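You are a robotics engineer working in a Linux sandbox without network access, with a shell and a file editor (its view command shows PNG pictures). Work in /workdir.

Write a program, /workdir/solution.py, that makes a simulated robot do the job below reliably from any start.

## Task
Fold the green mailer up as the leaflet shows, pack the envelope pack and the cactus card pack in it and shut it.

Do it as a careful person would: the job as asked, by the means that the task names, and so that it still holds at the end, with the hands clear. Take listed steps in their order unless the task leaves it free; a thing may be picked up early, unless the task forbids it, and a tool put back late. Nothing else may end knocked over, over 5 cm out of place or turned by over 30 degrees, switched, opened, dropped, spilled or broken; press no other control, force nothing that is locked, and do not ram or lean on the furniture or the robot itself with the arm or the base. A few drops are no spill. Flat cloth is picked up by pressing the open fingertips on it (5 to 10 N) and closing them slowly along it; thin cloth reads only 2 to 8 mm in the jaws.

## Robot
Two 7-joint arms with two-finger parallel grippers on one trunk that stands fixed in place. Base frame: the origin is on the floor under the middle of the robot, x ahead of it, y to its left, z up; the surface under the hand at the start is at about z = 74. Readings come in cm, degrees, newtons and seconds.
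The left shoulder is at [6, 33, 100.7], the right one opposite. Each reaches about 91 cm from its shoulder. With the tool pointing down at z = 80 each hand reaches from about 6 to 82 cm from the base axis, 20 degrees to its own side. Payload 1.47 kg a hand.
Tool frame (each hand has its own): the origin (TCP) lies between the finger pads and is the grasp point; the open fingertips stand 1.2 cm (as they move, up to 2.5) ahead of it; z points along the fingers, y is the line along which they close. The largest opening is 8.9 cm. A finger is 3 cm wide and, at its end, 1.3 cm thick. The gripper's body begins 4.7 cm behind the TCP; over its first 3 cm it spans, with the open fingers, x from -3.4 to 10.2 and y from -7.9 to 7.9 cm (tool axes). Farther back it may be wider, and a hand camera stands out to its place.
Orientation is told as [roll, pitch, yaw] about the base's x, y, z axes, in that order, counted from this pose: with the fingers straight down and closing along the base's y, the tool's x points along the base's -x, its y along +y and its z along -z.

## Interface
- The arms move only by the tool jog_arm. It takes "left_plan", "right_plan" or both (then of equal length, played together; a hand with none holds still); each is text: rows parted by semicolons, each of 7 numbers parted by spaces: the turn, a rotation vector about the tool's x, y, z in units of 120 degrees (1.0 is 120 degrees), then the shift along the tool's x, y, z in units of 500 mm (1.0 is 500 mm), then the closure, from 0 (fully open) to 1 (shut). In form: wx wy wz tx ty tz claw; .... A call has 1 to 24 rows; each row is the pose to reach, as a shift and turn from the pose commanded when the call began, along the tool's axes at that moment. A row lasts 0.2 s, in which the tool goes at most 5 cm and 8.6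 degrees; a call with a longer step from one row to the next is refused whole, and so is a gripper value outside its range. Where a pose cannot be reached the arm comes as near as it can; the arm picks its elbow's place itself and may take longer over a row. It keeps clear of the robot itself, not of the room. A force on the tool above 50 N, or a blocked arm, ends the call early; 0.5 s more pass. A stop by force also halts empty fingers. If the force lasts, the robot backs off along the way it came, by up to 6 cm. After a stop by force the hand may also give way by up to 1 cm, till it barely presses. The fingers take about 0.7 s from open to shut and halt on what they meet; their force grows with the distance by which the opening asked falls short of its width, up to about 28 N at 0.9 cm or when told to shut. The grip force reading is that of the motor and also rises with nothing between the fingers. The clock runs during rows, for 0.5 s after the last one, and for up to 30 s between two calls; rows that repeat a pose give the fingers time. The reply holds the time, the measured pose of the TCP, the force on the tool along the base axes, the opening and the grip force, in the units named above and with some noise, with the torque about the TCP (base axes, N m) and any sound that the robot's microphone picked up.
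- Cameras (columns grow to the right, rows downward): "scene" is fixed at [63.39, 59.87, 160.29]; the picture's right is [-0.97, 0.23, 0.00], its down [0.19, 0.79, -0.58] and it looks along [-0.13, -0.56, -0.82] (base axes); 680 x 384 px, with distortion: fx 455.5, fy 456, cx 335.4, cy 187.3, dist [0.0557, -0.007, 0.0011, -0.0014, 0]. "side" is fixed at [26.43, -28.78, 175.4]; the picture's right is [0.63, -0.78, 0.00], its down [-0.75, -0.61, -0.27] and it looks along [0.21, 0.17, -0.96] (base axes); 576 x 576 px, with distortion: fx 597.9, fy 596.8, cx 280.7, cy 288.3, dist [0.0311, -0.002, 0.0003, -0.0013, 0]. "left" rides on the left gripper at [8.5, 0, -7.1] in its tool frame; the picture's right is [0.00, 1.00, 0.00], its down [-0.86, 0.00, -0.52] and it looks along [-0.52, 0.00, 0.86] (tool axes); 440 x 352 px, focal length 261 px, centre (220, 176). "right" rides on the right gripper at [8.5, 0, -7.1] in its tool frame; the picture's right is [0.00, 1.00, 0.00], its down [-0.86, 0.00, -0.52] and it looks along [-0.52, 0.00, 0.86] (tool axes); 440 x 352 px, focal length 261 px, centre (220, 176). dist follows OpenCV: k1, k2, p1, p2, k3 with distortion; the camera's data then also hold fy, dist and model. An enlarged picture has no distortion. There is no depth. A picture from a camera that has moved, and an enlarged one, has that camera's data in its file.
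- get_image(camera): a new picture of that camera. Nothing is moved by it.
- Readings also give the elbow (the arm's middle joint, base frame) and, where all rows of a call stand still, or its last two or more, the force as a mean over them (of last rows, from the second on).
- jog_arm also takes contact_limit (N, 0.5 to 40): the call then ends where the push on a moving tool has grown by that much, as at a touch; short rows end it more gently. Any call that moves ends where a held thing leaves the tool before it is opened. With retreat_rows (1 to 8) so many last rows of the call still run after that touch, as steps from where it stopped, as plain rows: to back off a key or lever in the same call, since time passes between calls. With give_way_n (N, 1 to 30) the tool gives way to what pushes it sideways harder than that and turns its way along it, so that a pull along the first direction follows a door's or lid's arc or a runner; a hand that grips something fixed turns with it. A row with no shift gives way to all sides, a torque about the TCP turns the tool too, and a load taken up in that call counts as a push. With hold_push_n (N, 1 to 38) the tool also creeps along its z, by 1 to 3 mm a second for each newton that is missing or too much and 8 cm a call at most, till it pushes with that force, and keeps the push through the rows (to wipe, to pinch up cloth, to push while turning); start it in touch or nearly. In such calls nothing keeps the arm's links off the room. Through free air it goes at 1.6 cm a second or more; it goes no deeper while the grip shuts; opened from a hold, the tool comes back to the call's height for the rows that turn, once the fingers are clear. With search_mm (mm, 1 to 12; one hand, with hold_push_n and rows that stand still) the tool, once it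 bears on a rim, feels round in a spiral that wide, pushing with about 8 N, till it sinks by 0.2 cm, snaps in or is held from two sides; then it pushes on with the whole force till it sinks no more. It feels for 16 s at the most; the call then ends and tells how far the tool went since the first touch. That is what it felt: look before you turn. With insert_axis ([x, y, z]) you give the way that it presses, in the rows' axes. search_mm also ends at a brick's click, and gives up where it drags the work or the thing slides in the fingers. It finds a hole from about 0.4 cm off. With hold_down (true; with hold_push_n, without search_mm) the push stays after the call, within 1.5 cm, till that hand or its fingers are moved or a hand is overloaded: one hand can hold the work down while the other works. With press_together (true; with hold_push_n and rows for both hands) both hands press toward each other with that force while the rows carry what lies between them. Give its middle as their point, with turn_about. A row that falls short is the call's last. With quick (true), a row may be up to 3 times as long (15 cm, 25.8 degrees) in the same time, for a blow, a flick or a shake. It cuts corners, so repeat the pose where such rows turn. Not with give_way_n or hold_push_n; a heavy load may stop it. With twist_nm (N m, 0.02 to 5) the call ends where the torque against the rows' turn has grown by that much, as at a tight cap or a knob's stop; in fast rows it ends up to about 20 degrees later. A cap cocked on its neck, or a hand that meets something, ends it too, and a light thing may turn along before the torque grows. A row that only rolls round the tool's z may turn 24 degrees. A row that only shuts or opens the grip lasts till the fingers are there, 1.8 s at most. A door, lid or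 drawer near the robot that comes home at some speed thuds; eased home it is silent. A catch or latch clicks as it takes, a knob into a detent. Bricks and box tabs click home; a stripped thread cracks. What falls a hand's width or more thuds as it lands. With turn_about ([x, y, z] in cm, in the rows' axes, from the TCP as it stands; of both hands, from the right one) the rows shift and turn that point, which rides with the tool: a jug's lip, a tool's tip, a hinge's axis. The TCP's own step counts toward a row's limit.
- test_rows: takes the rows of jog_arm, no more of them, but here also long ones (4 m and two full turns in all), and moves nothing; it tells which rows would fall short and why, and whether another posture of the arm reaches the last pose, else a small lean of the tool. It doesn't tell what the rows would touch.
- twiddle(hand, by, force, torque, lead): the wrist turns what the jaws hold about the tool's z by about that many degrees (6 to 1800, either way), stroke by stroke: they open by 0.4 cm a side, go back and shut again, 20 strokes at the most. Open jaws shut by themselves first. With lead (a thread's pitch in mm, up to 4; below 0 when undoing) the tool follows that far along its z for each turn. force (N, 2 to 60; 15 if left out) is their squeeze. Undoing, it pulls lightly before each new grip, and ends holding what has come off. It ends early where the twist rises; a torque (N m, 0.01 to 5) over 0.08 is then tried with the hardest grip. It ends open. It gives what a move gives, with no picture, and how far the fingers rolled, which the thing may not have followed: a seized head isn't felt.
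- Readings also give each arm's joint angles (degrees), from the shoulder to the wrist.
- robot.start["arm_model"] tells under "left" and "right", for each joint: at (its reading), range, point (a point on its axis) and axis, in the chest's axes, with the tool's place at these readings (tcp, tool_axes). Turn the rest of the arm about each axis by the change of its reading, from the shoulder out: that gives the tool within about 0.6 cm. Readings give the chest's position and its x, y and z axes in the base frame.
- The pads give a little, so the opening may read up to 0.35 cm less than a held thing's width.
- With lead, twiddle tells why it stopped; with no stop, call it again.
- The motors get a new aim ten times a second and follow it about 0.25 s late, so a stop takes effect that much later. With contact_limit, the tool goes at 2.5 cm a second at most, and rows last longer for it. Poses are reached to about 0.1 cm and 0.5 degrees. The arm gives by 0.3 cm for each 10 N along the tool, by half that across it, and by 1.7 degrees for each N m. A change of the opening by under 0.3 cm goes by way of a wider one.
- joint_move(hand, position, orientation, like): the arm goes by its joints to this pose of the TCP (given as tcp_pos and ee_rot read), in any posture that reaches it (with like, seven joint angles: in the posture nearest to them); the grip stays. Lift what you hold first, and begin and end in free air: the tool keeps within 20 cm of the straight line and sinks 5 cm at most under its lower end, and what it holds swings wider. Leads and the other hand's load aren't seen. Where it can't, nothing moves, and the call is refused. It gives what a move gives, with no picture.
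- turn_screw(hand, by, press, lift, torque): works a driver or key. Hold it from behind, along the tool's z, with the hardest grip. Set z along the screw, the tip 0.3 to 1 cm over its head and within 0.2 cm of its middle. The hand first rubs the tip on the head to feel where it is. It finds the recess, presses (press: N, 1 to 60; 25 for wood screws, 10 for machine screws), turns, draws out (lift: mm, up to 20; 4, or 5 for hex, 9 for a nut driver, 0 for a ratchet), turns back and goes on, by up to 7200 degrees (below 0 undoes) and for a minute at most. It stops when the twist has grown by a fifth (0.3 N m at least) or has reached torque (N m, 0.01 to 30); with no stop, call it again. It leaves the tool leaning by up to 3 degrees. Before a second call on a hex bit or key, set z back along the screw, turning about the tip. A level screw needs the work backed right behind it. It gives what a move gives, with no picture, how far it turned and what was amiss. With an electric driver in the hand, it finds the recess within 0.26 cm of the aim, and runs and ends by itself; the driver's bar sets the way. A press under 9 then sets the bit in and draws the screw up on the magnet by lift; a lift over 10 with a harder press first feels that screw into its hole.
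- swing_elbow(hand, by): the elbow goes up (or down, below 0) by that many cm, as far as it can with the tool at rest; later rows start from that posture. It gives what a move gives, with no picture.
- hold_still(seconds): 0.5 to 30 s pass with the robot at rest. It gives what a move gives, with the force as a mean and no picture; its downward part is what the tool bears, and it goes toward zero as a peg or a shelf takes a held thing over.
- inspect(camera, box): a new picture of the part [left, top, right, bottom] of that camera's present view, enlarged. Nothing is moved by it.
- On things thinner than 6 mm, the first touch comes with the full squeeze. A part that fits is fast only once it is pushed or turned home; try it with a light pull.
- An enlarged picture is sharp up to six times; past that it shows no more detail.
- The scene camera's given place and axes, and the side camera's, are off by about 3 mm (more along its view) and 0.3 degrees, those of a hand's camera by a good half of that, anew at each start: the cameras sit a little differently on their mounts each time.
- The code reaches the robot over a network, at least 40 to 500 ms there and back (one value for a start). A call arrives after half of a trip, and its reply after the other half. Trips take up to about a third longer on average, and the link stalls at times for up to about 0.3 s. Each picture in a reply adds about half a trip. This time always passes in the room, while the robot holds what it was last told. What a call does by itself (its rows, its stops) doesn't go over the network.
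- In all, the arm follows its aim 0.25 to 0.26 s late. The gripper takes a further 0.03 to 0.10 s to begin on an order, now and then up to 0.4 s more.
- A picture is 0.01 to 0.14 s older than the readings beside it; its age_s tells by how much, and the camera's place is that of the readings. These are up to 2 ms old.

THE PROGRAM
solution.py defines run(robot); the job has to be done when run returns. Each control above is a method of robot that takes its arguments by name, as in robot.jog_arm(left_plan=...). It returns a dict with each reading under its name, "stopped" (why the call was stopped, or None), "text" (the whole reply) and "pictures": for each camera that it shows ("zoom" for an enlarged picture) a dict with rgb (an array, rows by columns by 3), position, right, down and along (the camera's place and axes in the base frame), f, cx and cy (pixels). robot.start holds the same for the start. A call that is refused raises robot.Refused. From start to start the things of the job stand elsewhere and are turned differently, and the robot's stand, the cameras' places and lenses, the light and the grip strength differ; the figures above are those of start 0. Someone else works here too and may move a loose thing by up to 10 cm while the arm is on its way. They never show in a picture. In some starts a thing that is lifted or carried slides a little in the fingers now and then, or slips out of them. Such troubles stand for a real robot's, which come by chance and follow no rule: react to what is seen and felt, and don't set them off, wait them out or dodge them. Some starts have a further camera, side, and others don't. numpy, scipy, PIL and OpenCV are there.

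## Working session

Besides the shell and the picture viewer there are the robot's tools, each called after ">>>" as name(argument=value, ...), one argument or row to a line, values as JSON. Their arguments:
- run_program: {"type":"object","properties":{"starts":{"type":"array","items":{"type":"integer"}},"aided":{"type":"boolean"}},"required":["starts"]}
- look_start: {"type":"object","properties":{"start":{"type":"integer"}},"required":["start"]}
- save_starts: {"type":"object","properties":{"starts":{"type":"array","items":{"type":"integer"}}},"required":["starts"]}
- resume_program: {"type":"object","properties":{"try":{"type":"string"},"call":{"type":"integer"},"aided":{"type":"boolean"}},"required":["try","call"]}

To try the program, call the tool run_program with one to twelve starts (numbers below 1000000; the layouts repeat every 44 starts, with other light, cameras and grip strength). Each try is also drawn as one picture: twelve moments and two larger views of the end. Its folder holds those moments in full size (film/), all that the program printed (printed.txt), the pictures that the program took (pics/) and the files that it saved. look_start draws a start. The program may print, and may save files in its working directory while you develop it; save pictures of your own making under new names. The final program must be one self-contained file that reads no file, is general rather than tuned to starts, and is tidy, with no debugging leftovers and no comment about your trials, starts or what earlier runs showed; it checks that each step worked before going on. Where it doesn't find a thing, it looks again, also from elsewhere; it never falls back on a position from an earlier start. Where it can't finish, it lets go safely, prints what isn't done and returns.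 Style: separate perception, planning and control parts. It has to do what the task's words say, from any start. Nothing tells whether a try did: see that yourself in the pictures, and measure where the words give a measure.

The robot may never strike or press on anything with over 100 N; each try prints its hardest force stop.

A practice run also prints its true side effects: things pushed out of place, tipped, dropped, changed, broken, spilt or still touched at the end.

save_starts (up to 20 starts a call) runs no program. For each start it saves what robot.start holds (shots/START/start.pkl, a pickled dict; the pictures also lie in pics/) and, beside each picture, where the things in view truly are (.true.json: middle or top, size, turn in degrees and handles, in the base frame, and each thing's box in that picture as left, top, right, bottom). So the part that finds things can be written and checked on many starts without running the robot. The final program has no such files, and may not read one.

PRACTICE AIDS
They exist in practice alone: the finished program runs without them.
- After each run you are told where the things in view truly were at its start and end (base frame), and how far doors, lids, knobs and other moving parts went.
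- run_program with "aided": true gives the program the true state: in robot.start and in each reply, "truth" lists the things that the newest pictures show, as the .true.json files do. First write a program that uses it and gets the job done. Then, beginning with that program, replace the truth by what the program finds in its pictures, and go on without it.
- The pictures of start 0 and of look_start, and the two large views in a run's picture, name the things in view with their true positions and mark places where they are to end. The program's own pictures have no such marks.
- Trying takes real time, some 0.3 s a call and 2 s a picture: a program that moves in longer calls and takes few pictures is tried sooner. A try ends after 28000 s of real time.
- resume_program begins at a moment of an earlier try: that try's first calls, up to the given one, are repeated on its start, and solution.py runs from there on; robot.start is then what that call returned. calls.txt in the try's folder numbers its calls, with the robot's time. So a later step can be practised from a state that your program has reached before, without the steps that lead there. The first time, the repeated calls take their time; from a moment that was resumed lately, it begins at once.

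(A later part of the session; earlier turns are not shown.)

```bash
cd /workdir; cat dev/f_ctl.py dev/f_see.py
```

```text
# ---------------------------------------------------------------- control

ROW_TIME, ROWS_PER_CALL, TOP_SPEED = 0.2, 24, 24.5


class Failed(Exception):
    """A step didn't work."""


def blend(a, b, share):
    turn = Rotation.from_matrix(a.axes.T @ b.axes).as_rotvec()
    return Pose(a.pos + share * (b.pos - a.pos), a.axes @ Rotation.from_rotvec(share * turn).as_matrix(),
                a.opening + share * (b.opening - a.opening))


class Arms:
    """Plays lists of poses on the two arms and keeps track of what they were last told."""

    def __init__(self, robot):
        self.robot, self.reading = robot, robot.start
        self.aim = {hand: self.measured(hand) for hand in HANDS}
        self.fixes = dict.fromkeys(HANDS, 0)
        self.heard = ""

    def measured(self, hand):
        axes = Rotation.from_euler("xyz", self.reading[hand + "_ee_rot"], degrees=True).as_matrix() @ TOOL_DOWN
        return Pose(self.reading[hand + "_tcp_pos"], axes, min(FULL_OPENING, self.reading[hand + "_grip_width"]))

    def force(self, hand):
        return np.array(self.reading.get(hand + "_mean force", self.reading[hand + "_ft_force"]), float)

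    def wait(self, seconds):
        self.reading = self.robot.hold_still(seconds=seconds)

    def move(self, paths, speed=20.0, spin=40.0, carrying=False, **options):
        """Takes each hand through its poses (cm/s, degrees/s). Returns why it stopped early, or None."""
        rows = self._rows(paths, speed * ROW_TIME, spin * ROW_TIME)
        self.heard = ""
        while rows:
            count = 1
            while count < min(len(rows), ROWS_PER_CALL) and self._in_range(rows[count]):
                count += 1
            stop = self._call(rows[:count], options)
            if stop and "left the tool" in stop and not carrying:
                # Fingertips that only pressed on the card count as holding it.
                done = re.search(r"row (\d+)", stop)
                left = rows[min(count, int(done.group(1))) - 1 if done else count - 1:]
                rows = self._rows({hand: [row[hand] for row in left] for hand in paths},
                                  speed * ROW_TIME, spin * ROW_TIME)
            elif stop:
                return stop
            else:
                rows = rows[count:]
        return None

    def both(self, paths, **options):
        """Moves the hands where nothing should stop them."""
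        stop = self.move(paths, **options)
        if stop:
            raise Failed(f"the {' or '.join(paths)} arm was stopped: {stop}")

    def go(self, hand, *poses, **options):
        self.both({hand: poses}, **options)

    def grip(self, hand, opening):
        """Opens or shuts the jaws where they are, and tells their width then."""
        self.go(hand, self.aim[hand].opened(opening))
        return self.measured(hand).opening

    def let_go(self, hand, opening=4.0, distance=7.0):
        self.grip(hand, opening)
        self.go(hand, self.aim[hand].back(distance))

    def touch(self, hand, goal, limit=3.0, speed=1.2):
        """Creeps toward the goal; tells whether something was met on the way."""
        return bool(self.move({hand: [goal]}, speed=speed, contact_limit=limit))

    def press(self, hand, newtons, depth=1.8):
        """Lowers the fingertips on what is under them and leans on it. Returns the pose of first touch."""
        if not self.touch(hand, self.aim[hand].moved(-Z * depth)):
            raise Failed(f"the {hand} hand found nothing to press on")
        touched = self.measured(hand)
        self.lean(hand, newtons)
        return touched

    def lean(self, hand, newtons):
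        for _ in range(6):
            missing = newtons - self.force(hand)[2]
            if abs(missing) < min(2.5, 0.25 * newtons):
                break
            self.go(hand, *[self.aim[hand].moved(-Z * 0.026 * missing)] * 3, speed=1.2)

    def travel(self, hand, goal, height, carrying=False):
        """A short way: up to that height, over to the goal and down to it."""
        self._rise(hand, height, carrying)
        self.go(hand, *self._swing(hand, goal.moved(Z * max(0.0, height - goal.pos[2]))), goal,
                speed=TOP_SPEED, spin=42.5, carrying=carrying)

    def fly(self, hand, goal, height=106.0):
        """A long way, high over all things. It ends with the elbow up, whatever the posture was before."""
        self._rise(hand, height)
        for level in (height, height - 5, height - 10):
            above = goal.moved(Z * max(0.0, level - goal.pos[2])).opened(self.aim[hand].opening)
            sign = SIGN[hand]
            posture = [sign * bearing_of(wrist_place(hand, above)), 10, 0, 120, 0, 55, -sign * wrist_twist(hand, above)]
            angles = Rotation.from_matrix(above.axes @ TOOL_DOWN).as_euler("xyz", degrees=True)
            try:
                self.reading = self.robot.joint_move(hand=hand, position=above.pos.tolist(),
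                                                     orientation=angles.tolist(), like=posture)
            except self.robot.Refused:
                continue
            if self.reading["stopped"]:
                self._lose_aims()
                raise Failed(f"the {hand} arm was stopped: {self.reading['stopped']}")
            self.aim[hand] = above
            return self.go(hand, goal, speed=TOP_SPEED)
        return self.travel(hand, goal, height - 10)

    def park(self, hand):
        goal = rest(hand, self.aim[hand].opening)
        if np.linalg.norm(goal.pos - self.aim[hand].pos) > 3:
            self.fly(hand, goal)

    def _rise(self, hand, height, carrying=False):
        start = self.aim[hand]
        if start.pos[2] < height - 0.5:
            stop = self.move({hand: [start.moved(Z * (height - start.pos[2]))]},
                             speed=10 if carrying else TOP_SPEED, carrying=carrying)
            if stop and stop != "out of reach":
                raise Failed(f"the {hand} arm was stopped: {stop}")

    def _swing(self, hand, goal):
        """Poses on the straight way to the goal, turned the way round that the wrist allows."""
        start = self.aim[hand]
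        (lean0, bearing), (lean1, _) = lean_and_bearing(start.axes), lean_and_bearing(goal.axes)
        joint, twist = -SIGN[hand] * self.reading[hand + "_joint angles"][6], wrist_twist(hand, start)
        if np.linalg.norm(lean0) < 0.7:
            twist = joint + wrap(twist - joint)
        turn = (wrist_twist(hand, goal) - twist
                + wrap(bearing_of(wrist_place(hand, goal)) - bearing_of(wrist_place(hand, start))))
        count = max(1, math.ceil(max(np.linalg.norm(goal.pos - start.pos) / 4.8,
                                     math.hypot(turn, math.degrees(np.linalg.norm(lean1 - lean0))) / 7.8)))
        return [Pose(start.pos + s * (goal.pos - start.pos),
                     Rotation.from_rotvec(lean0 + s * (lean1 - lean0)).as_matrix()
                     @ rot(Z, bearing + s * turn + 180) @ TOOL_DOWN,
                     start.opening + s * (goal.opening - start.opening)) for s in np.arange(1, count + 1) / count]

    def _rows(self, paths, step, turn):
        rows, last = [], {hand: self.aim[hand] for hand in paths}
        for goals in zip(*paths.values()):
            goal = dict(zip(paths, goals))
            count = max(1, *(math.ceil(max(np.linalg.norm(goal[h].pos - last[h].pos) / step,
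                                           turn_between(goal[h].axes, last[h].axes) / turn) - 1e-3) for h in paths))
            rows += [{h: blend(last[h], goal[h], (i + 1) / count) for h in paths} for i in range(count)]
            last = goal
        return rows

    def _in_range(self, row):
        return all(np.linalg.norm(pose.pos - self.aim[hand].pos) < 49
                   and turn_between(pose.axes, self.aim[hand].axes) < 118 for hand, pose in row.items())

    def _row_text(self, hand, pose):
        start = self.aim[hand]
        turn = Rotation.from_matrix(start.axes.T @ pose.axes).as_rotvec(degrees=True) / 120
        shift = start.axes.T @ (pose.pos - start.pos) / 50
        closure = min(1.0, max(0.0, 1 - pose.opening / FULL_OPENING))
        return " ".join(f"{value:.5f}" for value in (*turn, *shift, closure))

    def _lose_aims(self, hands=HANDS):
        for hand in hands:
            self.aim[hand], self.fixes[hand] = self.measured(hand).opened(self.aim[hand].opening), 0

    def _call(self, rows, options):
        plans = {hand + "_plan": "; ".join(self._row_text(hand, row[hand]) for row in rows) for hand in rows[0]}
        self.reading = self.robot.jog_arm(**plans, **options)
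        self.heard += self.reading["text"]
        self.aim.update(rows[-1])
        stop = self.reading["stopped"]
        if stop or "hold_push_n" in options or "give_way_n" in options:
            self._lose_aims(HANDS if stop else rows[-1])
            return stop
        for hand, goal in rows[-1].items():
            now = self.measured(hand).opened(goal.opening)
            if (f"{hand} hand out of reach" in self.reading["text"]
                    and (np.linalg.norm(now.pos - goal.pos) > 1.5 or turn_between(now.axes, goal.axes) > 4)):
                self._lose_aims([hand])
                stop = "out of reach"
            elif np.linalg.norm(self.force(hand)) < 2 and self.fixes[hand] < 6:
                # After a stop the commanded pose is known only roughly; free moves pin it down again.
                self.fixes[hand] += 1
                self.aim[hand] = blend(goal, now, 1 / self.fixes[hand])
        return stop


# ---------------------------------------------------------------- perception

MISFIT = 0.08


class View:
    """A picture with its camera's place. Colours are counted in parts of the table's colour."""

    def __init__(self, picture, wood=None):
        self.position = np.array(picture["position"], float)
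        self.axes = np.array([picture[name] for name in ("right", "down", "along")], float).T
        self.focal, self.centre = picture["f"], np.array([picture["cx"], picture["cy"]]) - 0.5
        self.rgb = cv2.GaussianBlur(picture["rgb"].astype(np.float32), (0, 0), 0.6) + 1
        self.wood = self._table_colour() if wood is None else wood
        self.rgb /= self.wood

    def _table_colour(self):
        """Of all that lies in front of the robot, the table's wood is the least blue."""
        colours = self.plan(self.rgb, (47, -28), (80, 30), TABLE_Z, 0.5, np.nan).reshape(-1, 3)
        colours = colours[colours[:, 1] > 0.5 * np.nanmedian(colours[:, 1])]
        blue = np.log(colours[:, 2] / colours[:, 0])
        return np.median(colours[abs(blue - np.percentile(blue, 12)) < 0.1], axis=0)

    def project(self, points):
        seen = (points - self.position) @ self.axes
        return self.focal * seen[..., :2] / np.maximum(seen[..., 2:], 1.0) + self.centre

    def on_table(self):
        """Where each pixel's ray meets the table's plane."""
        pixels = np.moveaxis(np.indices(self.rgb.shape[:2])[::-1], 0, -1)
        rays = np.dstack([(pixels - self.centre) / self.focal, np.ones(pixels.shape[:2])]) @ self.axes.T
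        return self.position + rays * (TABLE_Z - self.position[2]) / np.minimum(rays[..., 2:], -1e-3)

    def plan(self, image, low, high, z, step, unseen=0.0):
        """The image as seen from above on the level z: rows along x, columns along y."""
        x, y = np.meshgrid(np.arange(low[0], high[0], step), np.arange(low[1], high[1], step), indexing="ij")
        pixels = self.project(np.dstack([x, y, np.full_like(x, z)])).astype(np.float32)
        return cv2.remap(image, pixels, None, cv2.INTER_LINEAR, borderValue=(unseen,) * 3)

    def green(self):
        """From 1 on green card to -1 on wood. Grey may be an arm that hides the card, so it counts less."""
        red, green, _ = np.moveaxis(self.rgb, -1, 0)
        return np.interp(np.log((green + 0.02) / (red + 0.02)),
                         (0.05, 0.15, 0.27, 0.45), (-1, -0.4, -0.3, 1)).astype(np.float32)

    def paper(self, colour):
        """From 1 on pink or white paper to -1 on wood."""
        red, green, blue = np.log(np.moveaxis(self.rgb, -1, 0))
        if colour == "pink":
            likeness = np.minimum((blue - green - 0.14) / 0.08, (0.08 - green + red) / 0.05)
        else:
            likeness = np.minimum((blue - red - 0.17) / 0.1, (0.16 - abs(green - red - 0.2)) / 0.08)
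        return np.clip(likeness, -1, 1) * (green > -0.9)


def climb(score, start, spread):
    """Seeks the highest score near the start, by sampling from a cloud that shrinks around the best."""
    rng = np.random.default_rng(0)
    mean, cover = np.array(start, float), np.diag(np.square(spread, dtype=float))
    count = 16 + 4 * len(mean)
    weights = np.log(count // 4 + 0.5) - np.log(np.arange(1, count // 4 + 1))
    weights /= weights.sum()
    rate = min(0.55, 2.6 / len(mean))
    for _ in range(round(13 / rate)):
        steps = rng.multivariate_normal(np.zeros(len(mean)), cover, count)
        best = steps[np.argsort([-score(mean + step) for step in steps])[:len(weights)]]
        mean, cover = mean + weights @ best, (1 - rate) * cover + rate * (best.T * weights) @ best
    return mean


class Silhouette:
    """Tells how much of a view's evidence a set of flat faces covers, in square centimetres."""

    def __init__(self, view, evidence, corners, margin):
        self.view = view
        per_cm = view.focal / np.linalg.norm(corners.mean(axis=0) - view.position)
        pixels, size = view.project(corners), np.array(evidence.shape[::-1])
        self.low = np.clip(pixels.min(axis=0) - margin * per_cm, 0, size - 2).astype(int)
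        high = np.clip(pixels.max(axis=0) + margin * per_cm, self.low + 2, size).astype(int)
        crop = evidence[self.low[1]:high[1], self.low[0]:high[0]].astype(np.float32)
        self.evidence = cv2.resize(crop, None, fx=2, fy=2)
        self.per_cm = 2 * per_cm

    def mask(self, faces):
        mask = np.zeros(self.evidence.shape, np.uint8)
        pixels = np.rint(16 * (2 * (self.view.project(np.vstack(faces)) - self.low) + 0.5)).astype(np.int32)
        first = 0
        for face in faces:
            cv2.fillPoly(mask, [pixels[first:first + len(face)]], 1, cv2.LINE_8, 4)
            first += len(face)
        return mask

    def covered(self, faces):
        mask = self.mask(faces)
        return cv2.mean(self.evidence, mask)[0] * cv2.countNonZero(mask) / self.per_cm ** 2

    def misfit(self, faces):
        """The areas that speak for the faces, and against them: wood within their outline, or the thing beyond."""
        mask = self.mask(faces)
        inside = cv2.distanceTransform(mask, cv2.DIST_L2, 3) / self.per_cm
        outside = cv2.distanceTransform(1 - mask, cv2.DIST_L2, 3) / self.per_cm
        against = (abs(inside - 1.2) < 0.8) & (self.evidence < -0.8) | (abs(outside - 1.2) < 0.8) & (self.evidence > 0.5)
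        return np.array([((mask > 0) & (self.evidence > 0.5)).sum(), against.sum()]) / self.per_cm ** 2


def find_table(views):
    """Finds the front and left edges, as the first steps in colour on the way out from the middle."""
    def edge(axis, low, high, inward):
        steps = []
        for view in views:
            hidden = cv2.dilate(((view.green() > -0.1) | (view.rgb[..., 1] < 0.2)).astype(np.uint8), np.ones((5, 5)))
            colour = np.where(hidden[..., None], np.nan, np.log(view.rgb)).astype(np.float32)
            colour = np.moveaxis(view.plan(colour, low, high, TABLE_Z, 0.2, np.nan), axis, 0)
            inner, outer = (colour[4:], colour[:-4])[::inward]
            steps.append(np.where(inner[..., 2] - inner[..., 0] < 0.2, np.abs(inner - outer).max(axis=2), np.nan))
        rise = np.array([np.median(row[row >= 0]) if (row >= 0).sum() > 50 else 0.0 for row in np.hstack(steps)])
        strong = np.flatnonzero(rise > max(0.11, 0.4 * rise.max()))
        if not len(strong):
            return None
        first = strong[-1] if inward > 0 else strong[0]
        return low[axis] + 0.2 * (strong[abs(strong - first) < 6].mean() + 2)

    front = edge(0, (19, -28), (52, 31), 1)
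    left = front and edge(1, (front + 1, 28), (front + 55, 64), -1)
    return Table(front, left) if left else None


def find_stand(views, table, guess, spread):
    """The frame of the leaflet's stand, or None."""
    def faces(place):
        frame = Frame(*place)
        return [frame.world(face) for face in STAND_FACES]

    start = (*guess.origin[:2], guess.yaw)
    tests = [Silhouette(view, np.where(view.green() > 0, -0.4, view.paper("white"))
                        * (table.margin(view.on_table()) > 1.5), np.vstack(faces(start)), 3 * spread) for view in views]
    place = climb(lambda p: sum(test.covered(faces(p)) for test in tests), start, (spread, spread, 1.5 * spread))
    agree, against = sum(test.misfit(faces(place)) for test in tests)
    return Frame(*place) if agree > 60 and against < 0.4 * agree else None


def find_blank(views):
    """A rough frame of the flat blank, wherever it lies."""
    low, high = (-10, -60), (115, 90)
    evidence = sum(view.plan(cv2.blur(view.green(), (4, 4)), low, high, TABLE_Z, 1.0) for view in views)
    best = (-np.inf, None)
    for yaw in range(0, 360, 6):
        shape = np.zeros((61, 61), np.float32)
        for face in outlines({}).values():
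            cv2.fillPoly(shape, [np.rint(8 * (face @ rot(Z, yaw).T + 30)[:, 1::-1]).astype(np.int32)], 1, cv2.LINE_8, 3)
        _, score, _, (column, row) = cv2.minMaxLoc(cv2.matchTemplate(evidence, shape, cv2.TM_CCORR) / shape.sum())
        best = max(best, (score, Frame(low[0] + row + 30, low[1] + column + 30, yaw)), key=lambda pair: pair[0])
    return best[1]


def fit_mailer(views, guess, angles, unsure, spread):
    """The mailer's frame and hinge angles that explain the views best, and the share that they don't explain.

    `unsure` names the hinges that may differ from `angles`, and by about how much.
    """
    def faces(values):
        frame = Frame(*values[:3])
        return [frame.world(face) for face in outlines({**angles, **dict(zip(unsure, values[3:]))}).values()]

    def score(values):
        shape = faces(values)
        return sum(test.covered(shape) for test in tests) - 0.3 * np.square((values - start) / spreads).sum()

    start = np.array([*guess.origin[:2], guess.yaw, *(angles.get(name, 0.0) for name in unsure)])
    spreads = np.array([spread, spread, 3 * spread, *unsure.values()])
    tests = [Silhouette(view, view.green(), np.vstack(faces(start)), 4 + 2 * spread) for view in views]
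    values = climb(score, start, spreads)
    agree, against = sum(test.misfit(faces(values)) for test in tests)
    return Frame(*values[:3]), {**angles, **dict(zip(unsure, values[3:]))}, against / agree if agree > 60 else 1.0


def has_moved(view, box, angles):
    """Whether the mailer, as far as the view shows it, is clearly not in that place."""
    faces = [box.world(face) for face in outlines(angles).values()]
    agree, against = Silhouette(view, view.green(), np.vstack(faces), 4).misfit(faces)
    return against > 1e3 + 0.2 * agree


def find_pack(view, pack, low, high, lift=0.0):
    """The frame of a pack that lies flat between those corners, by the mark on its top; or None.

    Either mark holds more blue light than what is around it, by a level that the shadows decide.
    """
    step, z = 0.1, TABLE_Z + lift + pack.size[2]
    blue, paper = (view.plan(image, low, high, z, step) for image in (view.rgb[..., 2], view.paper(pack.colour)))
    best = (0.9, None)
    for level in np.geomspace(0.4, 2.0, 16):
        count, labels, stats, _ = cv2.connectedComponentsWithStats((blue > level).astype(np.uint8))
        for label in range(1, count):
            if 0.6 < stats[label, cv2.CC_STAT_AREA] * step ** 2 / np.prod(pack.mark) < 1.3:
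                mark = labels == label
                (x, y), (a, b), yaw = cv2.minAreaRect(np.argwhere(mark).astype(np.float32))
                for size, turn in (((a, b), 0), ((b, a), 90)):
                    error = np.abs(np.array(size) * step + step - pack.mark).max()
                    if error < best[0] and paper[mark].mean() > 0:
                        best = (error, Frame(low[0] + x * step, low[1] + y * step, yaw + turn))
    return best[1]
```

```bash
cd /workdir; sed -n 1,300p dev/f_job.py
```

```text
# ---------------------------------------------------------------- keeping track of the things

class Scene:
    """What is known about the things on the table, and the looking that keeps it up to date."""

    def __init__(self, robot, arms):
        self.robot, self.arms = robot, arms
        self.wood = dict.fromkeys(HANDS)
        self.table = self.stand = self.stand_home = self.box = None
        self.angles, self.packs, self.packed = {}, {}, []

    def view(self, hand):
        view = View(self.robot.get_image(camera=hand)["pictures"][hand], self.wood[hand])
        self.wood[hand] = view.wood
        return view

    def look(self, spots, height):
        """Pictures from above those spots, one for each hand named."""
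        for hand, (x, y) in spots.items():
            self.arms.fly(hand, lookout(np.clip(x, 38, 58), -SIGN[hand] * max(-SIGN[hand] * y, -8), height), 100)
        return [self.view(hand) for hand in spots]

    def survey(self):
        for x, y in ((58, 5), (52, 10), (46, 1)):
            views = self.look({"left": (x, y + 20), "right": (x, y - 20)}, 55)
            self.table = find_table(views)
            if self.table:
                guess = Frame(self.table.front + 45, self.table.left - 50, -90)
                self.stand = self.stand_home = find_stand(views, self.table, guess, 6)
                self.box, _, misfit = fit_mailer(views, find_blank(views), {}, {}, 1)
                if self.stand and misfit < MISFIT:
                    return self.note_packs(views[::-1])
        raise Failed("the table, the leaflet and the mailer weren't all found")

    def note_packs(self, views):
        low, high = (self.table.front, self.table.left - TABLE_WIDTH), (self.table.front + TABLE_DEPTH, self.table.left)
        for pack in PACKS:
            self.packs[pack] = next(filter(None, (find_pack(view, pack, low, high) for view in views)), None)

    def level(self, frame):
        """How high over the table a pack lies at that place."""
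        inside = "right top" in self.angles and (abs(self.box.local(frame.origin)[:2]) < (SIDE_U, WALL_V)).all()
        return CARD + sum(pack.size[2] for pack in self.packed) if inside else 0.0

    def sight_pack(self, pack, near):
        """Looks for the pack from where the right hand is. The frame found is the way round that `near` is."""
        seen = find_pack(self.view("right"), pack, near.origin - 10, near.origin + 10, self.level(near))
        self.packs[pack] = seen and Frame(*seen.origin[:2], near.yaw + wrap(2 * (seen.yaw - near.yaw)) / 2)
        return self.packs[pack]

    def locate_pack(self, pack):
        for x, y in ((12, -62), (12, -46), (25, -54), (20, -72), (20, -30)):
            if self.packs[pack]:
                break
            self.arms.park("left")
            self.note_packs(self.look({"right": (self.table.front + x, self.table.left + y)}, 48))
        if not self.packs[pack]:
            raise Failed(f"the {pack.name} wasn't found")
        return self.packs[pack]

    def locate(self, unsure=None, hands=HANDS):
        """Looks at the mailer with those hands and updates its frame and the hinges named in `unsure`."""
        for ahead, aside, height in ((-5, 17, 50), (3, 22, 56)):
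            x, y, _ = self.box.world(BALANCE * (self.angles.get("back", 0) < 45))
            views = self.look({hand: (x + ahead, y - SIGN[hand] * aside) for hand in hands}, height)
            for spread in (1.5, 6.0):
                box, angles, misfit = fit_mailer(views, self.box, self.angles, unsure or {}, spread)
                if misfit < MISFIT:
                    self.box, self.angles = box, angles
                    return views
        raise Failed("the mailer doesn't look as it should")

    def locate_blank(self):
        """Updates the flat blank and the stand, which it may have taken along."""
        x, y, _ = (self.box.world(BALANCE) + self.stand.world((-STAND_U, -STAND_V, 0))) / 2
        for height in (55, 60):
            views = self.look({"left": (x - 5, y + 3 * height - 160)}, height)
            box, _, misfit = fit_mailer(views, find_blank(views), {}, {}, 1)
            stand = find_stand(views, self.table, self.stand, 4)
            if stand and misfit < MISFIT:
                self.box, self.stand = box, stand
                return
        raise Failed("the blank and the leaflet weren't both found")


# ---------------------------------------------------------------- the job

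class Job:
    """The steps of the leaflet. Each one checks its result and can be begun again."""

    def __init__(self, robot):
        self.arms = Arms(robot)
        self.scene = Scene(robot, self.arms)

    def steps(self):
        """Name, action, and the hinges that are in doubt when the action has failed."""
        ears = [f"{side} {end} ear" for side in HANDS for end in ("back", "front")]
        return (("finding the things", self.scene.survey, None),
                ("making room", self.make_room, None),
                ("laying out the blank", self.lay_out_blank, None),
                ("raising the back wall", self.raise_back_wall, ["back", "lid", "front"]),
                ("raising the front wall", self.raise_front_wall, ["front", "left front ear", "right front ear"]),
                ("turning the mailer to the robot", self.bring_box, []),
                ("folding the ears in", self.fold_ears, ears),
                ("rolling the right wall", self.roll_right_wall, ["right outer", "right top", "right inner"]),
                ("rolling the left wall", self.roll_left_wall, ["left outer", "left top", "left inner"]),
                ("packing", self.pack, []),
                ("shutting the lid", self.shut_lid, ["lid", "tuck", "left wing", "right wing"]))

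    def attempt(self, action, hinges):
        """Tries a step up to four times. Returns None, or why it failed last."""
        for again in range(4):
            try:
                if again and hinges is not None:
                    self.scene.locate({"back": 8, "lid": 6, **dict.fromkeys(hinges, 25)})
                return action()
            except (Failed, self.arms.robot.Refused) as failure:
                reason = failure
                self.hands_off()
        return reason

    def hands_off(self):
        """Sets down what is held, lets go and takes the hands away."""
        arms = self.arms
        with contextlib.suppress(Failed, arms.robot.Refused):
            if arms.aim["right"].opening == 0 and arms.measured("right").opening > 4:
                arms.touch("right", arms.aim["right"].moved(-Z * 15), speed=2.5)
            for hand in HANDS:
                if arms.aim[hand].pos[2] < TABLE_Z + 24:
                    loose = arms.aim[hand].opened(min(FULL_OPENING, arms.measured(hand).opening + 2))
                    arms.move({hand: [loose]})
                    arms.move({hand: [loose.back(8)]}, speed=8)
        for hand in sorted(HANDS, key=lambda h: -arms.aim[h].pos[2]):
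            with contextlib.suppress(Failed, arms.robot.Refused):
                arms.park(hand)

    def approach(self, hand, pose):
        """Brings a hand close to the mailer and makes sure that this still lies where it was seen."""
        self.arms.fly(hand, pose)
        if has_moved(self.scene.view(hand), self.scene.box, self.scene.angles):
            raise Failed("the mailer has moved")

    # Packs

    def make_room(self):
        scene = self.scene
        station = box_station(scene.table, scene.stand_home)
        self.arms.park("left")
        for pack in sorted(PACKS, key=lambda p: scene.locate_pack(p).origin[1]):
            neighbour = scene.locate_pack(PACKS[1 - PACKS.index(pack)])
            spot = parking_spot(scene.table, station, scene.locate_pack(pack), neighbour)
            if spot:
                frame, lean = self.pick(pack, (OFF_THE_LID, -15))
                spot = easiest_grip(spot, pack, [lean])[0]
                self.carry(pack, spot, lean, 2.8)
                self.set_down(pack, spot, lean)
        self.arms.park("right")

    def pick(self, pack, leans):
        """Takes a pack with the right hand. Returns where it lay and how the hand leans on it."""
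        arms, scene = self.arms, self.scene
        for _ in range(4):
            frame, lean = easiest_grip(scene.locate_pack(pack), pack, leans)
            lift = scene.level(frame)
            opening = pack.size[1] + 2 if lift else FULL_OPENING
            arms.fly("right", pack_grip(frame, pack, lean, lift).opened(opening).back(9))
            seen = scene.sight_pack(pack, frame)
            if seen and seen.distance(frame) < 1.5:
                grip = pack_grip(seen, pack, lean, lift).opened(opening)
                arms.go("right", grip.back(4), speed=15)
                if not arms.touch("right", grip, speed=2.5) and abs(arms.grip("right", 0) - pack.size[1]) < 0.7:
                    return seen, lean
                arms.let_go("right", opening)
                scene.packs[pack] = None
        raise Failed(f"the {pack.name} couldn't be picked up")

    def carry(self, pack, place, lean, lift):
        """Takes the held pack to that height over the place: first up, or last down."""
        self.scene.packs[pack] = None
        goal = pack_grip(place, pack, lean, lift).opened(0)
        self.arms.travel("right", goal, goal.pos[2], carrying=True)
        if abs(self.arms.measured("right").opening - pack.size[1]) > 0.7:
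            raise Failed(f"the {pack.name} slipped out")

    def set_down(self, pack, place, lean):
        """Lowers the held pack till it bears, lets go and sees where it lies. Returns that, or None."""
        arms = self.arms
        goal = pack_grip(place, pack, lean, self.scene.level(place)).opened(0)
        if not arms.touch("right", goal.moved(Z * 1.0), limit=2, speed=2.5):
            arms.touch("right", goal.moved(-Z * 0.4), limit=2)
        if arms.aim["right"].pos[2] > goal.pos[2] + 2:
            return None
        arms.let_go("right", pack.size[1] + 1.6, 9)
        return self.scene.sight_pack(pack, place)

    # The flat blank

    def lay_out_blank(self):
        scene, home = self.scene, self.scene.stand_home
        station = wall_station(scene.table, home)
        self.arms.park("right")
        drawn = False
        for _ in range(30):
            scene.locate_blank()
            box, stand = scene.box, scene.stand
            pinch = find_pinch(box, stand, scene.table)
            if drift(stand, home) > 2:
                self.push_aside()
            elif pinch:
                shift, room = run_up(box, stand, home, scene.table, pinch), push_room(stand, home, pinch)
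                drawn = not drawn and room < min(1.3 * pinch.depth + 2, 6) and np.linalg.norm(shift) > 1.5
                if drawn:
                    self.draw(pinch, shift)
                else:
                    self.push_off(pinch, np.clip(room, 2, 10))
            elif stand.local(home.origin)[1] > 1.5 and stand.distance(home) > 2.2:
                self.push_home()
            elif not at_station(box, station):
                frames = route(box, station, {}, scene.table, stand)
                self.slide([f for f in frames if abs(wrap(f.yaw - box.yaw)) < 62 and f.distance(box) < 20], 10)
            else:
                return
        raise Failed("the blank didn't come to lie at the table's edge")

    def slide(self, frames, newtons):
        arms = self.arms
        path = stroke(frames, self.scene.table, self.scene.stand)
        arms.fly("left", path[0].moved(Z * 0.8))
        arms.press("left", newtons)
        sunk = Z * (arms.aim["left"].pos[2] - path[0].pos[2])
        arms.move({"left": [pose.moved(sunk) for pose in path[1:]]}, speed=5, spin=25, hold_push_n=newtons)
        arms.go("left", arms.aim["left"].moved(Z * 3), speed=10)
        self.scene.box = frames[-1]

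    def pin(self, pinch):
        self.arms.fly("left", WORLD.pose(WORLD.local(pinch.hold) + Z, 75), 96)
        self.arms.press("left", 26)

    def unpin(self):
        self.arms.move({"left": [self.arms.measured("left").opened(0).moved(Z * 3)]}, speed=6)

    def draw(self, pinch, shift):
        """Draws the blank toward the robot, and the stand with it."""
        arms, flex = self.arms, 1.8 * shift / np.linalg.norm(shift)
        self.pin(pinch)
        for _ in range(3):
            if arms.move({"left": [arms.aim["left"].moved((shift + flex) / 3)]}, speed=1.5, hold_push_n=28):
                break
        self.unpin()
        self.scene.stand = self.scene.stand.shifted(0.8 * shift)

    def push_off(self, pinch, length):
        """Holds the blank down and pushes the stand off it. The card creeps out only bit by bit."""
        arms, stand = self.arms, self.scene.stand
        askew = wrap(stand.yaw - self.scene.stand_home.yaw)
        start = board_push(stand, max(pinch.middle[0] - 0.5 - 0.1 * askew, 0.8 - STAND_U))
        arms.park("left")
        arms.fly("right", start.moved(2 * pinch.way), 96)
        self.pin(pinch)
        taut = arms.aim["left"].moved(0.06 * (arms.force("left") @ pinch.way + 11) * pinch.way)
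        arms.move({"left": [taut] * 6}, speed=1.5, hold_push_n=35, hold_down=True)
        gone, push, hardest = -1.0, 0.0, 0.0
        for _ in range(120):
            gone += np.clip((31 - push) * 0.05, -0.2, 0.8)
            if arms.move({"right": [start.moved(-gone * pinch.way)] * (22 if push > 20 else 4)}, speed=1.5):
                break
            push = arms.force("right") @ pinch.way
            hardest = max(hardest, push)
            if gone > length + 0.05 * push or hardest > 15 and push < 7:
                break
        arms.move({"right": [arms.aim["right"].moved(4 * pinch.way)]}, speed=3)
        self.unpin()
        self.scene.stand = stand.shifted(-pinch.way * min(gone, length))
        arms.park("left")
        arms.park("right")

    def push_aside(self):
        """Pushes the stand to the right by its board's edge."""
        arms, stand = self.arms, self.scene.stand
        start, right = edge_push(stand), stand.axes[:, 0]
        shift = drift(stand, self.scene.stand_home) * right
        arms.fly("left", start.moved(-2.5 * right), 96)
        arms.move({"left": [start.moved(shift)]}, speed=2, contact_limit=12)
        arms.go("left", arms.aim["left"].moved(-2 * right).back(4), speed=6)
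        self.scene.stand = stand.shifted(shift)

    def push_home(self):
        arms, stand = self.arms, self.scene.stand
        along, shift = way_home(stand, self.scene.stand_home)
        start, normal = board_push(stand, along), stand.axes[:, 1]
        arms.park("left")
        arms.fly("right", start.moved(-2 * normal), 96)
        arms.move({"right": [start, start.moved(shift)]}, speed=2, contact_limit=12)
        arms.go("right", arms.aim["right"].moved(-4 * normal), speed=6)
        self.scene.stand = self.scene.stand_home
        arms.park("right")

    # The front and back walls
```

```bash
cd /workdir; sed -n 300,560p dev/f_job.py; cat dev/f_dbg.py
```

```text
    # The front and back walls

    def raise_back_wall(self):
        """Tips all behind the front wall up, which creases that wall too, and then folds the back wall over."""
        if self.scene.angles.get("back", 0) > 55:
            return
        if not at_station(self.scene.box, wall_station(self.scene.table, self.scene.stand_home)):
            self.lay_out_blank()
        arms, box = self.arms, self.scene.box
        path, hold, inner = under_the_tuck(box), blank_hold(box, -8.3), blank_hold(box, -4.2)
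        arms.fly("left", path[0])
        self.approach("right", hold.moved(Z * 0.8))
        arms.press("right", 14)
        arms.go("left", *path[1:], speed=10)
        arms.go("left", *lid_arc(box, -WALL_V, (28, 35, 42, 49, 56, 63, 70, 76, 82, 88, 88)), speed=14)
        arms.go("left", *lid_arc(box, -WALL_V, (80, 70, 60, 50, 40, 30)), *lid_arc(box, WALL_V, (32,)), speed=16)
        arms.go("right", hold.moved(Z * 2.5), inner.moved(Z * 2.5), inner.moved(Z * 0.9), speed=7)
        arms.press("right", 15)
        arms.go("left", *lid_arc(box, WALL_V, range(40, 101, 10)), speed=10)
        arms.go("left", wall_push(box, BACK, -2, WALL_V + 10 * cos(97), 10 * sin(97), 44),
                *wall_arc(box, BACK, -2, (95,)), speed=8)
        arms.go("left", *wall_arc(box, BACK, -2, (100, 110, 120, 130, 136, 141, 141, 141)), speed=6)
        arms.wait(20)
        arms.go("left", *wall_arc(box, BACK, -2, (130, 110, 90, 75)), wall_push(box, BACK, -2, 13, 5, 42), speed=10)
        arms.go("right", arms.aim["right"].moved(Z * 3), arms.aim["right"].moved(box.axes @ (0, -10, 12)))
        arms.go("left", wall_push(box, BACK, -2, 22, 10, 42))
        self.scene.angles = {"back": 76, "lid": -5, "front": 35}
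        self.scene.locate({"back": 10, "lid": 4, "front": 12})
        if self.scene.angles["back"] < 55:
            raise Failed("the back wall doesn't stand")

    def raise_front_wall(self):
        arms, box = self.arms, self.scene.box
        arms.fly("right", wall_push(box, FRONT, -6, 14, 1.6, 25))
        self.approach("left", box.pose((9.5, 2.0, CARD + 0.8), FRONT, 9, FRONT, FULL_OPENING))
        arms.press("left", 18)
        arms.go("right", wall_push(box, FRONT, -6, 10.4, 1.6, 25), speed=6)
        arms.go("right", *wall_arc(box, FRONT, -6, (30, 45, *range(60, 141, 10))), speed=6)
        arms.go("right", *wall_arc(box, FRONT, -6, (150, 156, 161, 161, 161)), speed=2)
        arms.wait(25)
        arms.go("right", *wall_arc(box, FRONT, -6, (150, 130, 110, 90, 75)), wall_push(box, FRONT, -6, 13, 5, 42),
                speed=10)
        arms.go("left", arms.aim["left"].moved(Z * 12))
        self.scene.angles.update({"front": 88, "left front ear": -20, "right front ear": -20})
        self.scene.locate({"back": 5, "lid": 3, "front": 10, "left front ear": 12, "right front ear": 12})
        if self.scene.angles["front"] < 70:
            raise Failed("the front wall doesn't stand")

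    def bring_box(self):
        arms, scene = self.arms, self.scene
        station = box_station(scene.table, scene.stand)
        scene.packs = dict.fromkeys(PACKS)
        self.make_room()
        for _ in range(4):
            if scene.box.distance(station) < 2.5 and abs(wrap(scene.box.yaw - station.yaw)) < 7:
                return
            grips = [carry_grip(frame) for frame in route(scene.box, station, scene.angles, scene.table, scene.stand)]
            arms.park("right")
            self.take_wall("left", grips[0])
            arms.go("left", *[grip.opened(0) for grip in grips[2::2]], speed=12, spin=30)
            arms.let_go("left", distance=8)
            scene.box = station
            scene.locate({"back": 5, "lid": 3, "front": 5})
        raise Failed("the mailer didn't come along")

    def take_wall(self, hand, grip):
        self.approach(hand, grip.back(6))
        self.arms.go(hand, grip, speed=8)
        if not 0.07 < self.arms.grip(hand, 0) < 0.6:
            raise Failed(f"the {hand} hand didn't get hold of the card")

    # The ears and the side walls

    def fold_ears(self):
        arms, scene = self.arms, self.scene
        for side in ("right", "left"):
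            arms.park(side)
            self.take_wall(other(side), wall_grip(scene.box, other(side)))
            walls = {"back": scene.angles["back"] + 3, "front": 90}
            for end, first in (("back", (0,)), ("front", (-30, -15, 0))):
                def push(angle, gap=0.0):
                    return ear_push(scene.box, walls, side, end, angle, gap)

                near = push(first[0], 1.2)
                arms.fly(side, near.back(8)) if end == "back" else arms.travel(side, near.back(8), 90)
                arms.go(side, near, speed=12)
                arms.go(side, *map(push, (*first, 20, 40, 60, 80, 100, 120, 135, 150, 150, 150)), speed=8)
                arms.go(side, push(120), push(100), push(80), push(80).back(8), speed=12)
                scene.angles[f"{side} {end} ear"] = 75
            arms.let_go(other(side))
            ears = [f"{side} {end} ear" for end in ("back", "front")]
            scene.locate({"back": 4, "lid": 3, **dict.fromkeys(ears, 12)})
            if min(scene.angles[ear] for ear in ears) < 45:
                raise Failed(f"the {side} ears don't point inward")

    def roll_right_wall(self):
        """The left hand sets the back wall upright by its ear, or the other ear would block the roll."""
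        arms, scene = self.arms, self.scene
        wall, ear = scene.angles["back"], 74
        arms.park("left")
        self.take_wall("right", wall_grip(scene.box, "right"))
        self.take_wall("left", ear_grip(scene.box, wall, ear))
        arms.go("left", *[ear_grip(scene.box, angle, ear).opened(0) for angle in ((wall + 87) / 2, 87)], speed=4)
        arms.press("left", 9)
        arms.let_go("right")
        scene.angles["back"] = 87
        self.roll("right", 9.9)

    def roll_left_wall(self):
        self.scene.locate({"back": 4, "lid": 4}, ["left"])
        self.roll("left", SIDE_U)
        self.arms.let_go("left", 3, 8)
        self.scene.locate({"back": 4, "lid": 4})

    def roll(self, side, foot):
        """Rocks the box so that the open jaws get around the flap, and rolls that over the ears till it locks."""
        arms, box, holder = self.arms, self.scene.box, other(side)
        hold = arms.aim[holder]
        arms.fly(side, at_flap(box, side, 15.5, -1.5, 25, 0, "inner"))
        arms.go(holder, *[rocked(box, hold, holder, angle, foot) for angle in (8, 16, 25)], speed=5, spin=20)
        arms.go(side, *[at_flap(box, side, along, above, 25, 0, "inner") for along, above in (
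            (10.3, -1.5), (10, 0.8), (8.4, 3), (6.4, 3.85), (4.6, 3.85))], speed=8)
        stages = ((25, 10), (16, 24), (8, 38), (0, 52))
        arms.both({holder: [rocked(box, hold, holder, rock, foot) for rock, _ in stages],
                   side: [at_flap(box, side, 5, 0, rock, wall, "outer") for rock, wall in stages]}, speed=6, spin=20)
        arms.go(side, *[at_flap(box, side, along, -0.1, 0, wall, "outer", opening) for along, wall, opening in (
            (4.7, 65, 4.2), (4.3, 78, 4.4), (3.9, 88, 4.6))], speed=6)
        for up, lean, opening in ((4.2, 30, 4.0), (3.6, 10, 3.6), (2.6, 0, 2.4)):
            arms.go(side, flap_pose(box, side, 9.3, up, lean, opening), speed=6, spin=30)
            if np.linalg.norm(arms.force(side)) > 8:
                raise Failed(f"the {side} wall's roll is blocked")
        arms.go(side, roll_pinch(box, side, 2.6, 1.4), speed=2)
        arms.let_go(holder, 3)
        self.latch(side)
        self.scene.angles.update({side + " outer": 90, side + " top": 87, side + " inner": 93,
                                  side + " back ear": 90, side + " front ear": 90})

    def latch(self, side):
        """Strokes down the rolled wall with lightly shut jaws till its tabs click into the base."""
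        arms, box = self.arms, self.scene.box
        for squeeze in (0.25, 0.25, 0.15, 0.15):
            arms.go(side, roll_pinch(box, side, 4.0, 1.0), speed=3)
            arms.grip(side, squeeze)
            arms.go(side, *[roll_pinch(box, side, 1.9, squeeze)] * 8, speed=1)
            clicked = "click" in arms.heard
            arms.grip(side, 1.0)
            if clicked:
                arms.go(side, roll_pinch(box, side, 2.2, 1.0), speed=2)
                return arms.grip(side, 0)
        raise Failed(f"the {side} wall's tabs didn't click")

    # The packs and the lid

    def pack(self):
        for pack in PACKS[len(self.scene.packed):]:
            self.arms.park("left")
            self.stow(pack)
            self.scene.packed.append(pack)
        self.scene.locate({"back": 4, "lid": 4})

    def stow(self, pack):
        """Brings a pack into the mailer, low over the table as far as that goes."""
        scene, box = self.scene, self.scene.box
        place = pack_place(box)
        beside = place.shifted(17 * box.axes[:, 0] - 3 * box.axes[:, 1])
        for _ in range(4):
            frame = scene.locate_pack(pack)
            if scene.level(frame) and lies_well(box, frame, pack):
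                return
            frame, lean = self.pick(pack, [OFF_THE_LID])
            if scene.level(frame):
                self.carry(pack, place, lean, scene.level(frame) + 1.2)
            else:
                if box.local(frame.origin)[0] > 19:
                    self.carry(pack, beside, lean, 2.8)
                self.carry(pack, place, lean, WALL_H + 1.8)
                if has_moved(scene.view("right"), box, scene.angles):
                    raise Failed("the mailer has moved")
            if not self.set_down(pack, place, lean) and self.arms.aim["right"].opening == 0:
                # The pack has shifted in the jaws and caught on a wall.
                self.carry(pack, beside, lean, WALL_H + 2.5)
                self.set_down(pack, beside, lean)
        raise Failed(f"the {pack.name} doesn't lie well in the mailer")

    def shut_lid(self):
        arms, box, angles = self.arms, self.scene.box, self.scene.angles
        wall, slope = angles["back"], angles["back"] + angles["lid"]

        def jaws(side, out, up, inward, opening, finger=0):
            return lid_pose(box, side, wall, slope, out, up, inward, opening, finger)

        def fold_wing(side):
            arms.go(side, jaws(side, 18, 7.3, -2.5, 4.4, 1), jaws(side, 11.8, 7.3, -2.5, 4.4, 1), speed=12)
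            arms.go(side, *[jaws(side, out, 7.3, inward, opening, 1) for out, inward, opening in (
                (11.8, -0.7, 4.4), (11.4, 1.2, 4.4), (10.6, 2.3, 4.4), (9, 3.2, 4.4), (7.2, 3.2, 4.4),
                (5.9, 2.3, 3.4), (5.6, 1.3, 2.2))], jaws(side, 5.6, 7.3, 0.15, 0.6).opened(0), speed=5)

        def tuck(angle, gap=0.0):
            return against(box, {**angles, "tuck": angle}, "tuck", (5.2, TUCK_V + 3.8), RIGHT, 65, RIGHT, gap)

        arms.park("right")
        self.approach("left", jaws("left", 16, 11.7, 0, 4))
        arms.go("left", jaws("left", 7.1, 7.6, 0, 4), speed=8)
        arms.go("left", jaws("left", 7.1, 7.6, 0, 0.3).opened(0))
        arms.fly("right", tuck(0, 1.5).back(7))
        arms.go("right", tuck(0, 1.5), speed=10)
        arms.go("right", *map(tuck, (0, 20, 40, 60, 80, 100, 118, 118)), speed=7)
        arms.go("right", tuck(100), tuck(80), tuck(70).back(10), speed=10)
        fold_wing("right")
        arms.go("left", jaws("left", 7.1, 7.6, 0, 3))
        arms.go("left", jaws("left", 17, 11.7, 0, 4), speed=12)
        fold_wing("left")

        def held(side, at, inward=0.15, opening=0.0, out=5.6):
            return lid_pose(box, side, wall, at, out, 7.3 + (out - 5.6) * 0.3, inward, max(opening, 0.6)).opened(opening)

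        def on_tuck(at, angle, down, gap=0.0):
            return against(box, {"back": wall, "lid": at - wall, "tuck": angle}, "tuck", (-1.5, TUCK_V + down),
                           -45, 45, -45, gap)

        def on_lid(at, gap=0.0):
            return against(box, {"back": wall, "lid": at - wall}, "lid", (0, LID_V + 9.3), -45, 25, -45, gap)

        arms.both({hand: [held(hand, at) for at in (90, 105, 120, 135)] for hand in HANDS}, speed=6, spin=20)
        arms.go("right", held("right", 135, -0.5, 2))
        arms.go("right", held("right", 135, -0.5, 2, 16), speed=8)
        arms.fly("right", on_tuck(135, 55, 4.4, 2.5), 100)
        stages = ((135, 60, 4.4), (137, 80, 4.4), (141, 100, 4.4), (147, 112, 4.2), (153, 112, 3.5), (159, 106, 2.4))
        arms.both({"right": [on_tuck(*stage) for stage in stages], "left": [held("left", stage[0]) for stage in stages]},
                  speed=4, spin=15)
        arms.go("right", on_tuck(159, 106, 2.4, 2), on_tuck(159, 106, -3, 2), on_lid(159, 1.5), on_lid(159, 0.1), speed=8)
        arms.go("left", held("left", 159, -0.6, 2))
        arms.go("left", held("left", 159, -0.6, 2, 16), speed=6)
        arms.go("right", on_lid(166), on_lid(172), on_lid(176), speed=3)
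        arms.press("right", 6)
        arms.wait(15)
        arms.go("right", arms.aim["right"].moved(Z * 10), speed=6)
        angles.update({"lid": 180 - wall, "tuck": 90, "left wing": 90, "right wing": 90})
        self.scene.locate({"lid": 8, "tuck": 15})
        if wall + self.scene.angles["lid"] < 172 or self.scene.angles["tuck"] < 70:
            raise Failed("the lid isn't shut")


def run(robot):
    job = Job(robot)
    for name, action, hinges in job.steps():
        reason = job.attempt(action, hinges)
        if reason:
            print(f"Not done from {name} on: {reason}")
            return
    job.hands_off()
    print("The mailer is folded, packed and shut.")


# ======== development layer (never in the final program)
import builtins, pickle, base64, sys, traceback, time
np.set_printoptions(precision=1, suppress=True, linewidth=250)
LOG, TRUTH, SEEN, G = [], {}, {}, {'calls': 0, 't': 0}
OPT = dict(first=0, last=99, state=None, moves=True, hook=None, tmax=2500)
NAMES = {'back wall': 'back', 'front wall': 'front', 'tuck flap': 'tuck', 'lid': 'lid'}
for _s in HANDS: NAMES.update({f'{_s} back ear': f'{_s} back ear', f'{_s} front ear': f'{_s} front ear', f'{_s} outer wall': f'{_s} outer', f'{_s} wall top': f'{_s} top', f'{_s} inner wall': f'{_s} inner', f'{_s} lid wing': f'{_s} wing'})
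def print(*a): LOG.append(' '.join(map(str, a)))
def short(n): return ''.join(w[0] for w in n.split()) if ' ' in n else n[:4]
def changes():
    out = ''
    for n, t in TRUTH.items():
        if 'now' in t:
            if abs(t['now'] - SEEN.get(n, 0)) > 2.5: SEEN[n] = t['now']; out += ' %s=%.0f' % (short(n), t['now'])
        elif 'yaw' in t and 'centre' in t:
            p = np.r_[t['centre'], t['yaw'] / 5, t.get('tilt', 0) / 5]
            if n not in SEEN or np.abs(p - SEEN[n]).max() > .45: SEEN[n] = p; out += ' %s(%.1f,%.1f,%.1f|%.0f%s)' % (short(n).upper(), *t['centre'], t['yaw'], '/%d' % t['tilt'] if t.get('tilt') else '')
    return out
def true_box():
    m = TRUTH.get('green mailer')
    return m and Frame(*m['centre'][:2], m['yaw'])
def note(text):
    return ' | '.join(l[:110] for l in text.split('\n') if not l.startswith(('t:', 'left_', 'right_', 'chest')) and 'joints allow' not in l and 'stops so far' not in l and l.strip())
class Spy:
    def __init__(s, r): s.__dict__['r'] = r
    def __getattr__(s, k):
        f = getattr(s.r, k)
        if k in ('start', 'Refused'): return f
        def g(**kw):
            G['calls'] += 1
            if G['t'] > OPT['tmax']: raise TimeoutError('dev time limit')
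            try: r = f(**kw)
            except s.r.Refused as e: print('  REFUSED', k, str(e)[:200]); raise
            TRUTH.update({t['name'].replace('green mailer ', ''): t for t in r.get('truth', [])}); G['t'] = r.get('t', G['t'])
            if k in ('jog_arm', 'joint_move', 'hold_still'):
                fr = sys._getframe(1); chain = []
                while fr: chain.append((fr.f_code.co_name, fr.f_lineno, type(fr.f_locals.get('self')).__name__)); fr = fr.f_back
                names = [c[0] for c in chain]; top = next((c for c in chain if c[2] in ('Job', 'Scene')), chain[0])
                ch, nt = changes(), note(r['text']); B = true_box() or G['job'].scene.box or WORLD
                nt = '' if 'changed by as much' in nt and 'hear' not in nt else nt
                quiet = any(n in names for n in ('fly', 'travel', 'lean', 'park'))
                if ch or nt or not quiet:
                    o = '%d %.0fs %s:%d' % (G['calls'], r['t'], top[0][:9], top[1])
                    for h in HANDS:
                        F = np.array(r.get(h + '_mean force', r[h + '_ft_force']))
                        if h + '_plan' in kw or kw.get('hand') == h or np.linalg.norm(F) > 2.5:
                            ax = Rotation.from_euler('xyz', r[h + '_ee_rot'], degrees=True).as_matrix() @ TOOL_DOWN; w = min(8.9, r[h + '_grip_width'])
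                            o += ' %s(%.1f,%.1f,%.1f)w%.1f' % (h[0].upper(), *B.local(Pose(r[h + '_tcp_pos'], ax, w).tip()), w)
                            if np.linalg.norm(F) > 2: o += 'F(%.0f,%.0f,%.0f)' % tuple(B.axes.T @ F)
                            if nt and 'hear' not in nt: o += 'q' + ','.join('%.0f' % q for q in r[h + '_joint angles'])
                    print(o + ch, nt)
            return r
        return g
def err(F, n, m=360):
    t = TRUTH.get(n)
    return 'none' if F is None else '(%.1f,%.1f|%.0f)' % (*F.origin[:2], F.yaw) if not t else 'err(%.2f,%.2f|%.1f)' % (*(F.origin[:2] - t['centre'][:2]), (F.yaw - t['yaw'] + m / 2) % m - m / 2)
_fit = fit_mailer
def fit_mailer(views, guess, angles, unsure, spread):
    B, a, q = _fit(views, guess, angles, unsure, spread); T = {NAMES[n]: t['now'] for n, t in TRUTH.items() if n in NAMES}
    print('  * fit call %d v%d s%.0f %s q%.3f' % (G['calls'], len(views), spread, err(B, 'green mailer'), q), *['%s %.0f/%.0f' % (short(n), a[n], T.get(n, -99)) for n in unsure], changes())
    return B, a, q
_fp = find_pack
def find_pack(view, pack, *a, **k):
    F = _fp(view, pack, *a, **k); print('  * pack', short(pack.name), err(F, pack.name, 180), changes()); return F
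_fs = find_stand
def find_stand(*a):
    F = _fs(*a); print('  * stand', err(F, 'mailer leaflet'), F and '%.1f,%.1f|%.0f' % (*F.origin[:2], F.yaw)); return F
_hm = has_moved
def has_moved(view, box, angles):
    faces = [box.world(face) for face in outlines(angles).values()]
    print('  * confirm call %d' % G['calls'], Silhouette(view, view.green(), np.vstack(faces), 4).misfit(faces), err(box, 'green mailer'))
    pickle.dump((view.position, view.axes, view.focal, view.centre, view.green().astype(np.float16), plain(box), angles), open('confirm%d.pkl' % G['calls'], 'wb'))
    return _hm(view, box, angles)
_pi = find_pinch
def find_pinch(*a):
    p = _pi(*a)
    if p: print('  * pinch t=%.0f way %.0f depth %.1f middle %.1f hold' % (G['t'], bearing_of(p.way), p.depth, p.middle[0] + 21), a[0].local(p.hold)[:2], 'dist %.0f' % np.linalg.norm(p.hold - a[1].world(p.middle)))
    return p
def plain(v):
    return ('F', *map(float, v.origin[:2]), float(v.yaw)) if isinstance(v, Frame) else ('P', v.pos.tolist(), v.axes.tolist(), float(v.opening)) if isinstance(v, Pose) else ('T', *map(float, v)) if isinstance(v, Table) \
        else ('D', [(k.name if isinstance(k, Pack) else k, plain(x)) for k, x in v.items()]) if isinstance(v, dict) else ('L', [p.name for p in v]) if isinstance(v, list) else ('A', v.tolist()) if isinstance(v, np.ndarray) else ('V', float(v) if isinstance(v, np.floating) else v)
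def unplain(v):
    k = v[0]; P = {p.name: p for p in PACKS}
    return Frame(*v[1:]) if k == 'F' else Pose(v[1], np.array(v[2]), v[3]) if k == 'P' else Table(*v[1:]) if k == 'T' else {P.get(n, n): unplain(x) for n, x in v[1]} if k == 'D' else [P[n] for n in v[1]] if k == 'L' else np.array(v[1], np.float32) if k == 'A' else v[1]
_steps = Job.steps
def steps(job):
    G['job'] = job; out = []
    if OPT['state']:
        st = OPT['state']; G['calls'] += st['call']
        for k, v in st['scene'].items(): setattr(job.scene, k, unplain(v))
        job.arms.aim = unplain(st['aim']); job.arms.fixes = dict.fromkeys(HANDS, 6)
    def wrap_step(i, name, f):
        def g():
            print('#### %d %s call %d t=%.0f' % (i, name, G['calls'], G['t']))
            if not G.get(i):
                G[i] = 1; open('state%d.txt' % i, 'w').write(repr(dict(call=G['calls'], aim=plain(job.arms.aim), scene={k: plain(v) for k, v in vars(job.scene).items() if k not in ('robot', 'arms')})))
            try: return f()
            except Exception as e:
                print('!!!! ' + ' < '.join('%s:%d' % (f.name, f.lineno) for f in traceback.extract_tb(e.__traceback__)[:0:-1]), repr(e)[:300]); raise
            finally: open('log.txt', 'w').write('\n'.join(LOG) + '\n')
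        return g
    S = list(_steps(job)) + [('end', lambda: OPT['hook'] and OPT['hook'](job), None)]
    return [(n, wrap_step(i, n, f), h) for i, (n, f, h) in enumerate(S) if OPT['first'] <= i <= OPT['last']] + ([('end', wrap_step(OPT['last'] + 1, 'end', S[-1][1]), None)] if OPT['last'] < len(S) - 1 else [])
Job.steps = steps
_run = run
def run(robot):
    if OPT['state'] and 'left_tcp_pos' not in robot.start: robot.start = robot.hold_still(seconds=.5); G['calls'] += 1
    try: _run(Spy(robot))
    except Exception as e: print('CRASH ' + ' < '.join('%s:%d' % (f.name, f.lineno) for f in traceback.extract_tb(e.__traceback__)[::-1]), repr(e)[:300])
    finally: open('log.txt', 'w').write('\n'.join(LOG) + '\n'); builtins.print(LOG[-1][-200:])
```

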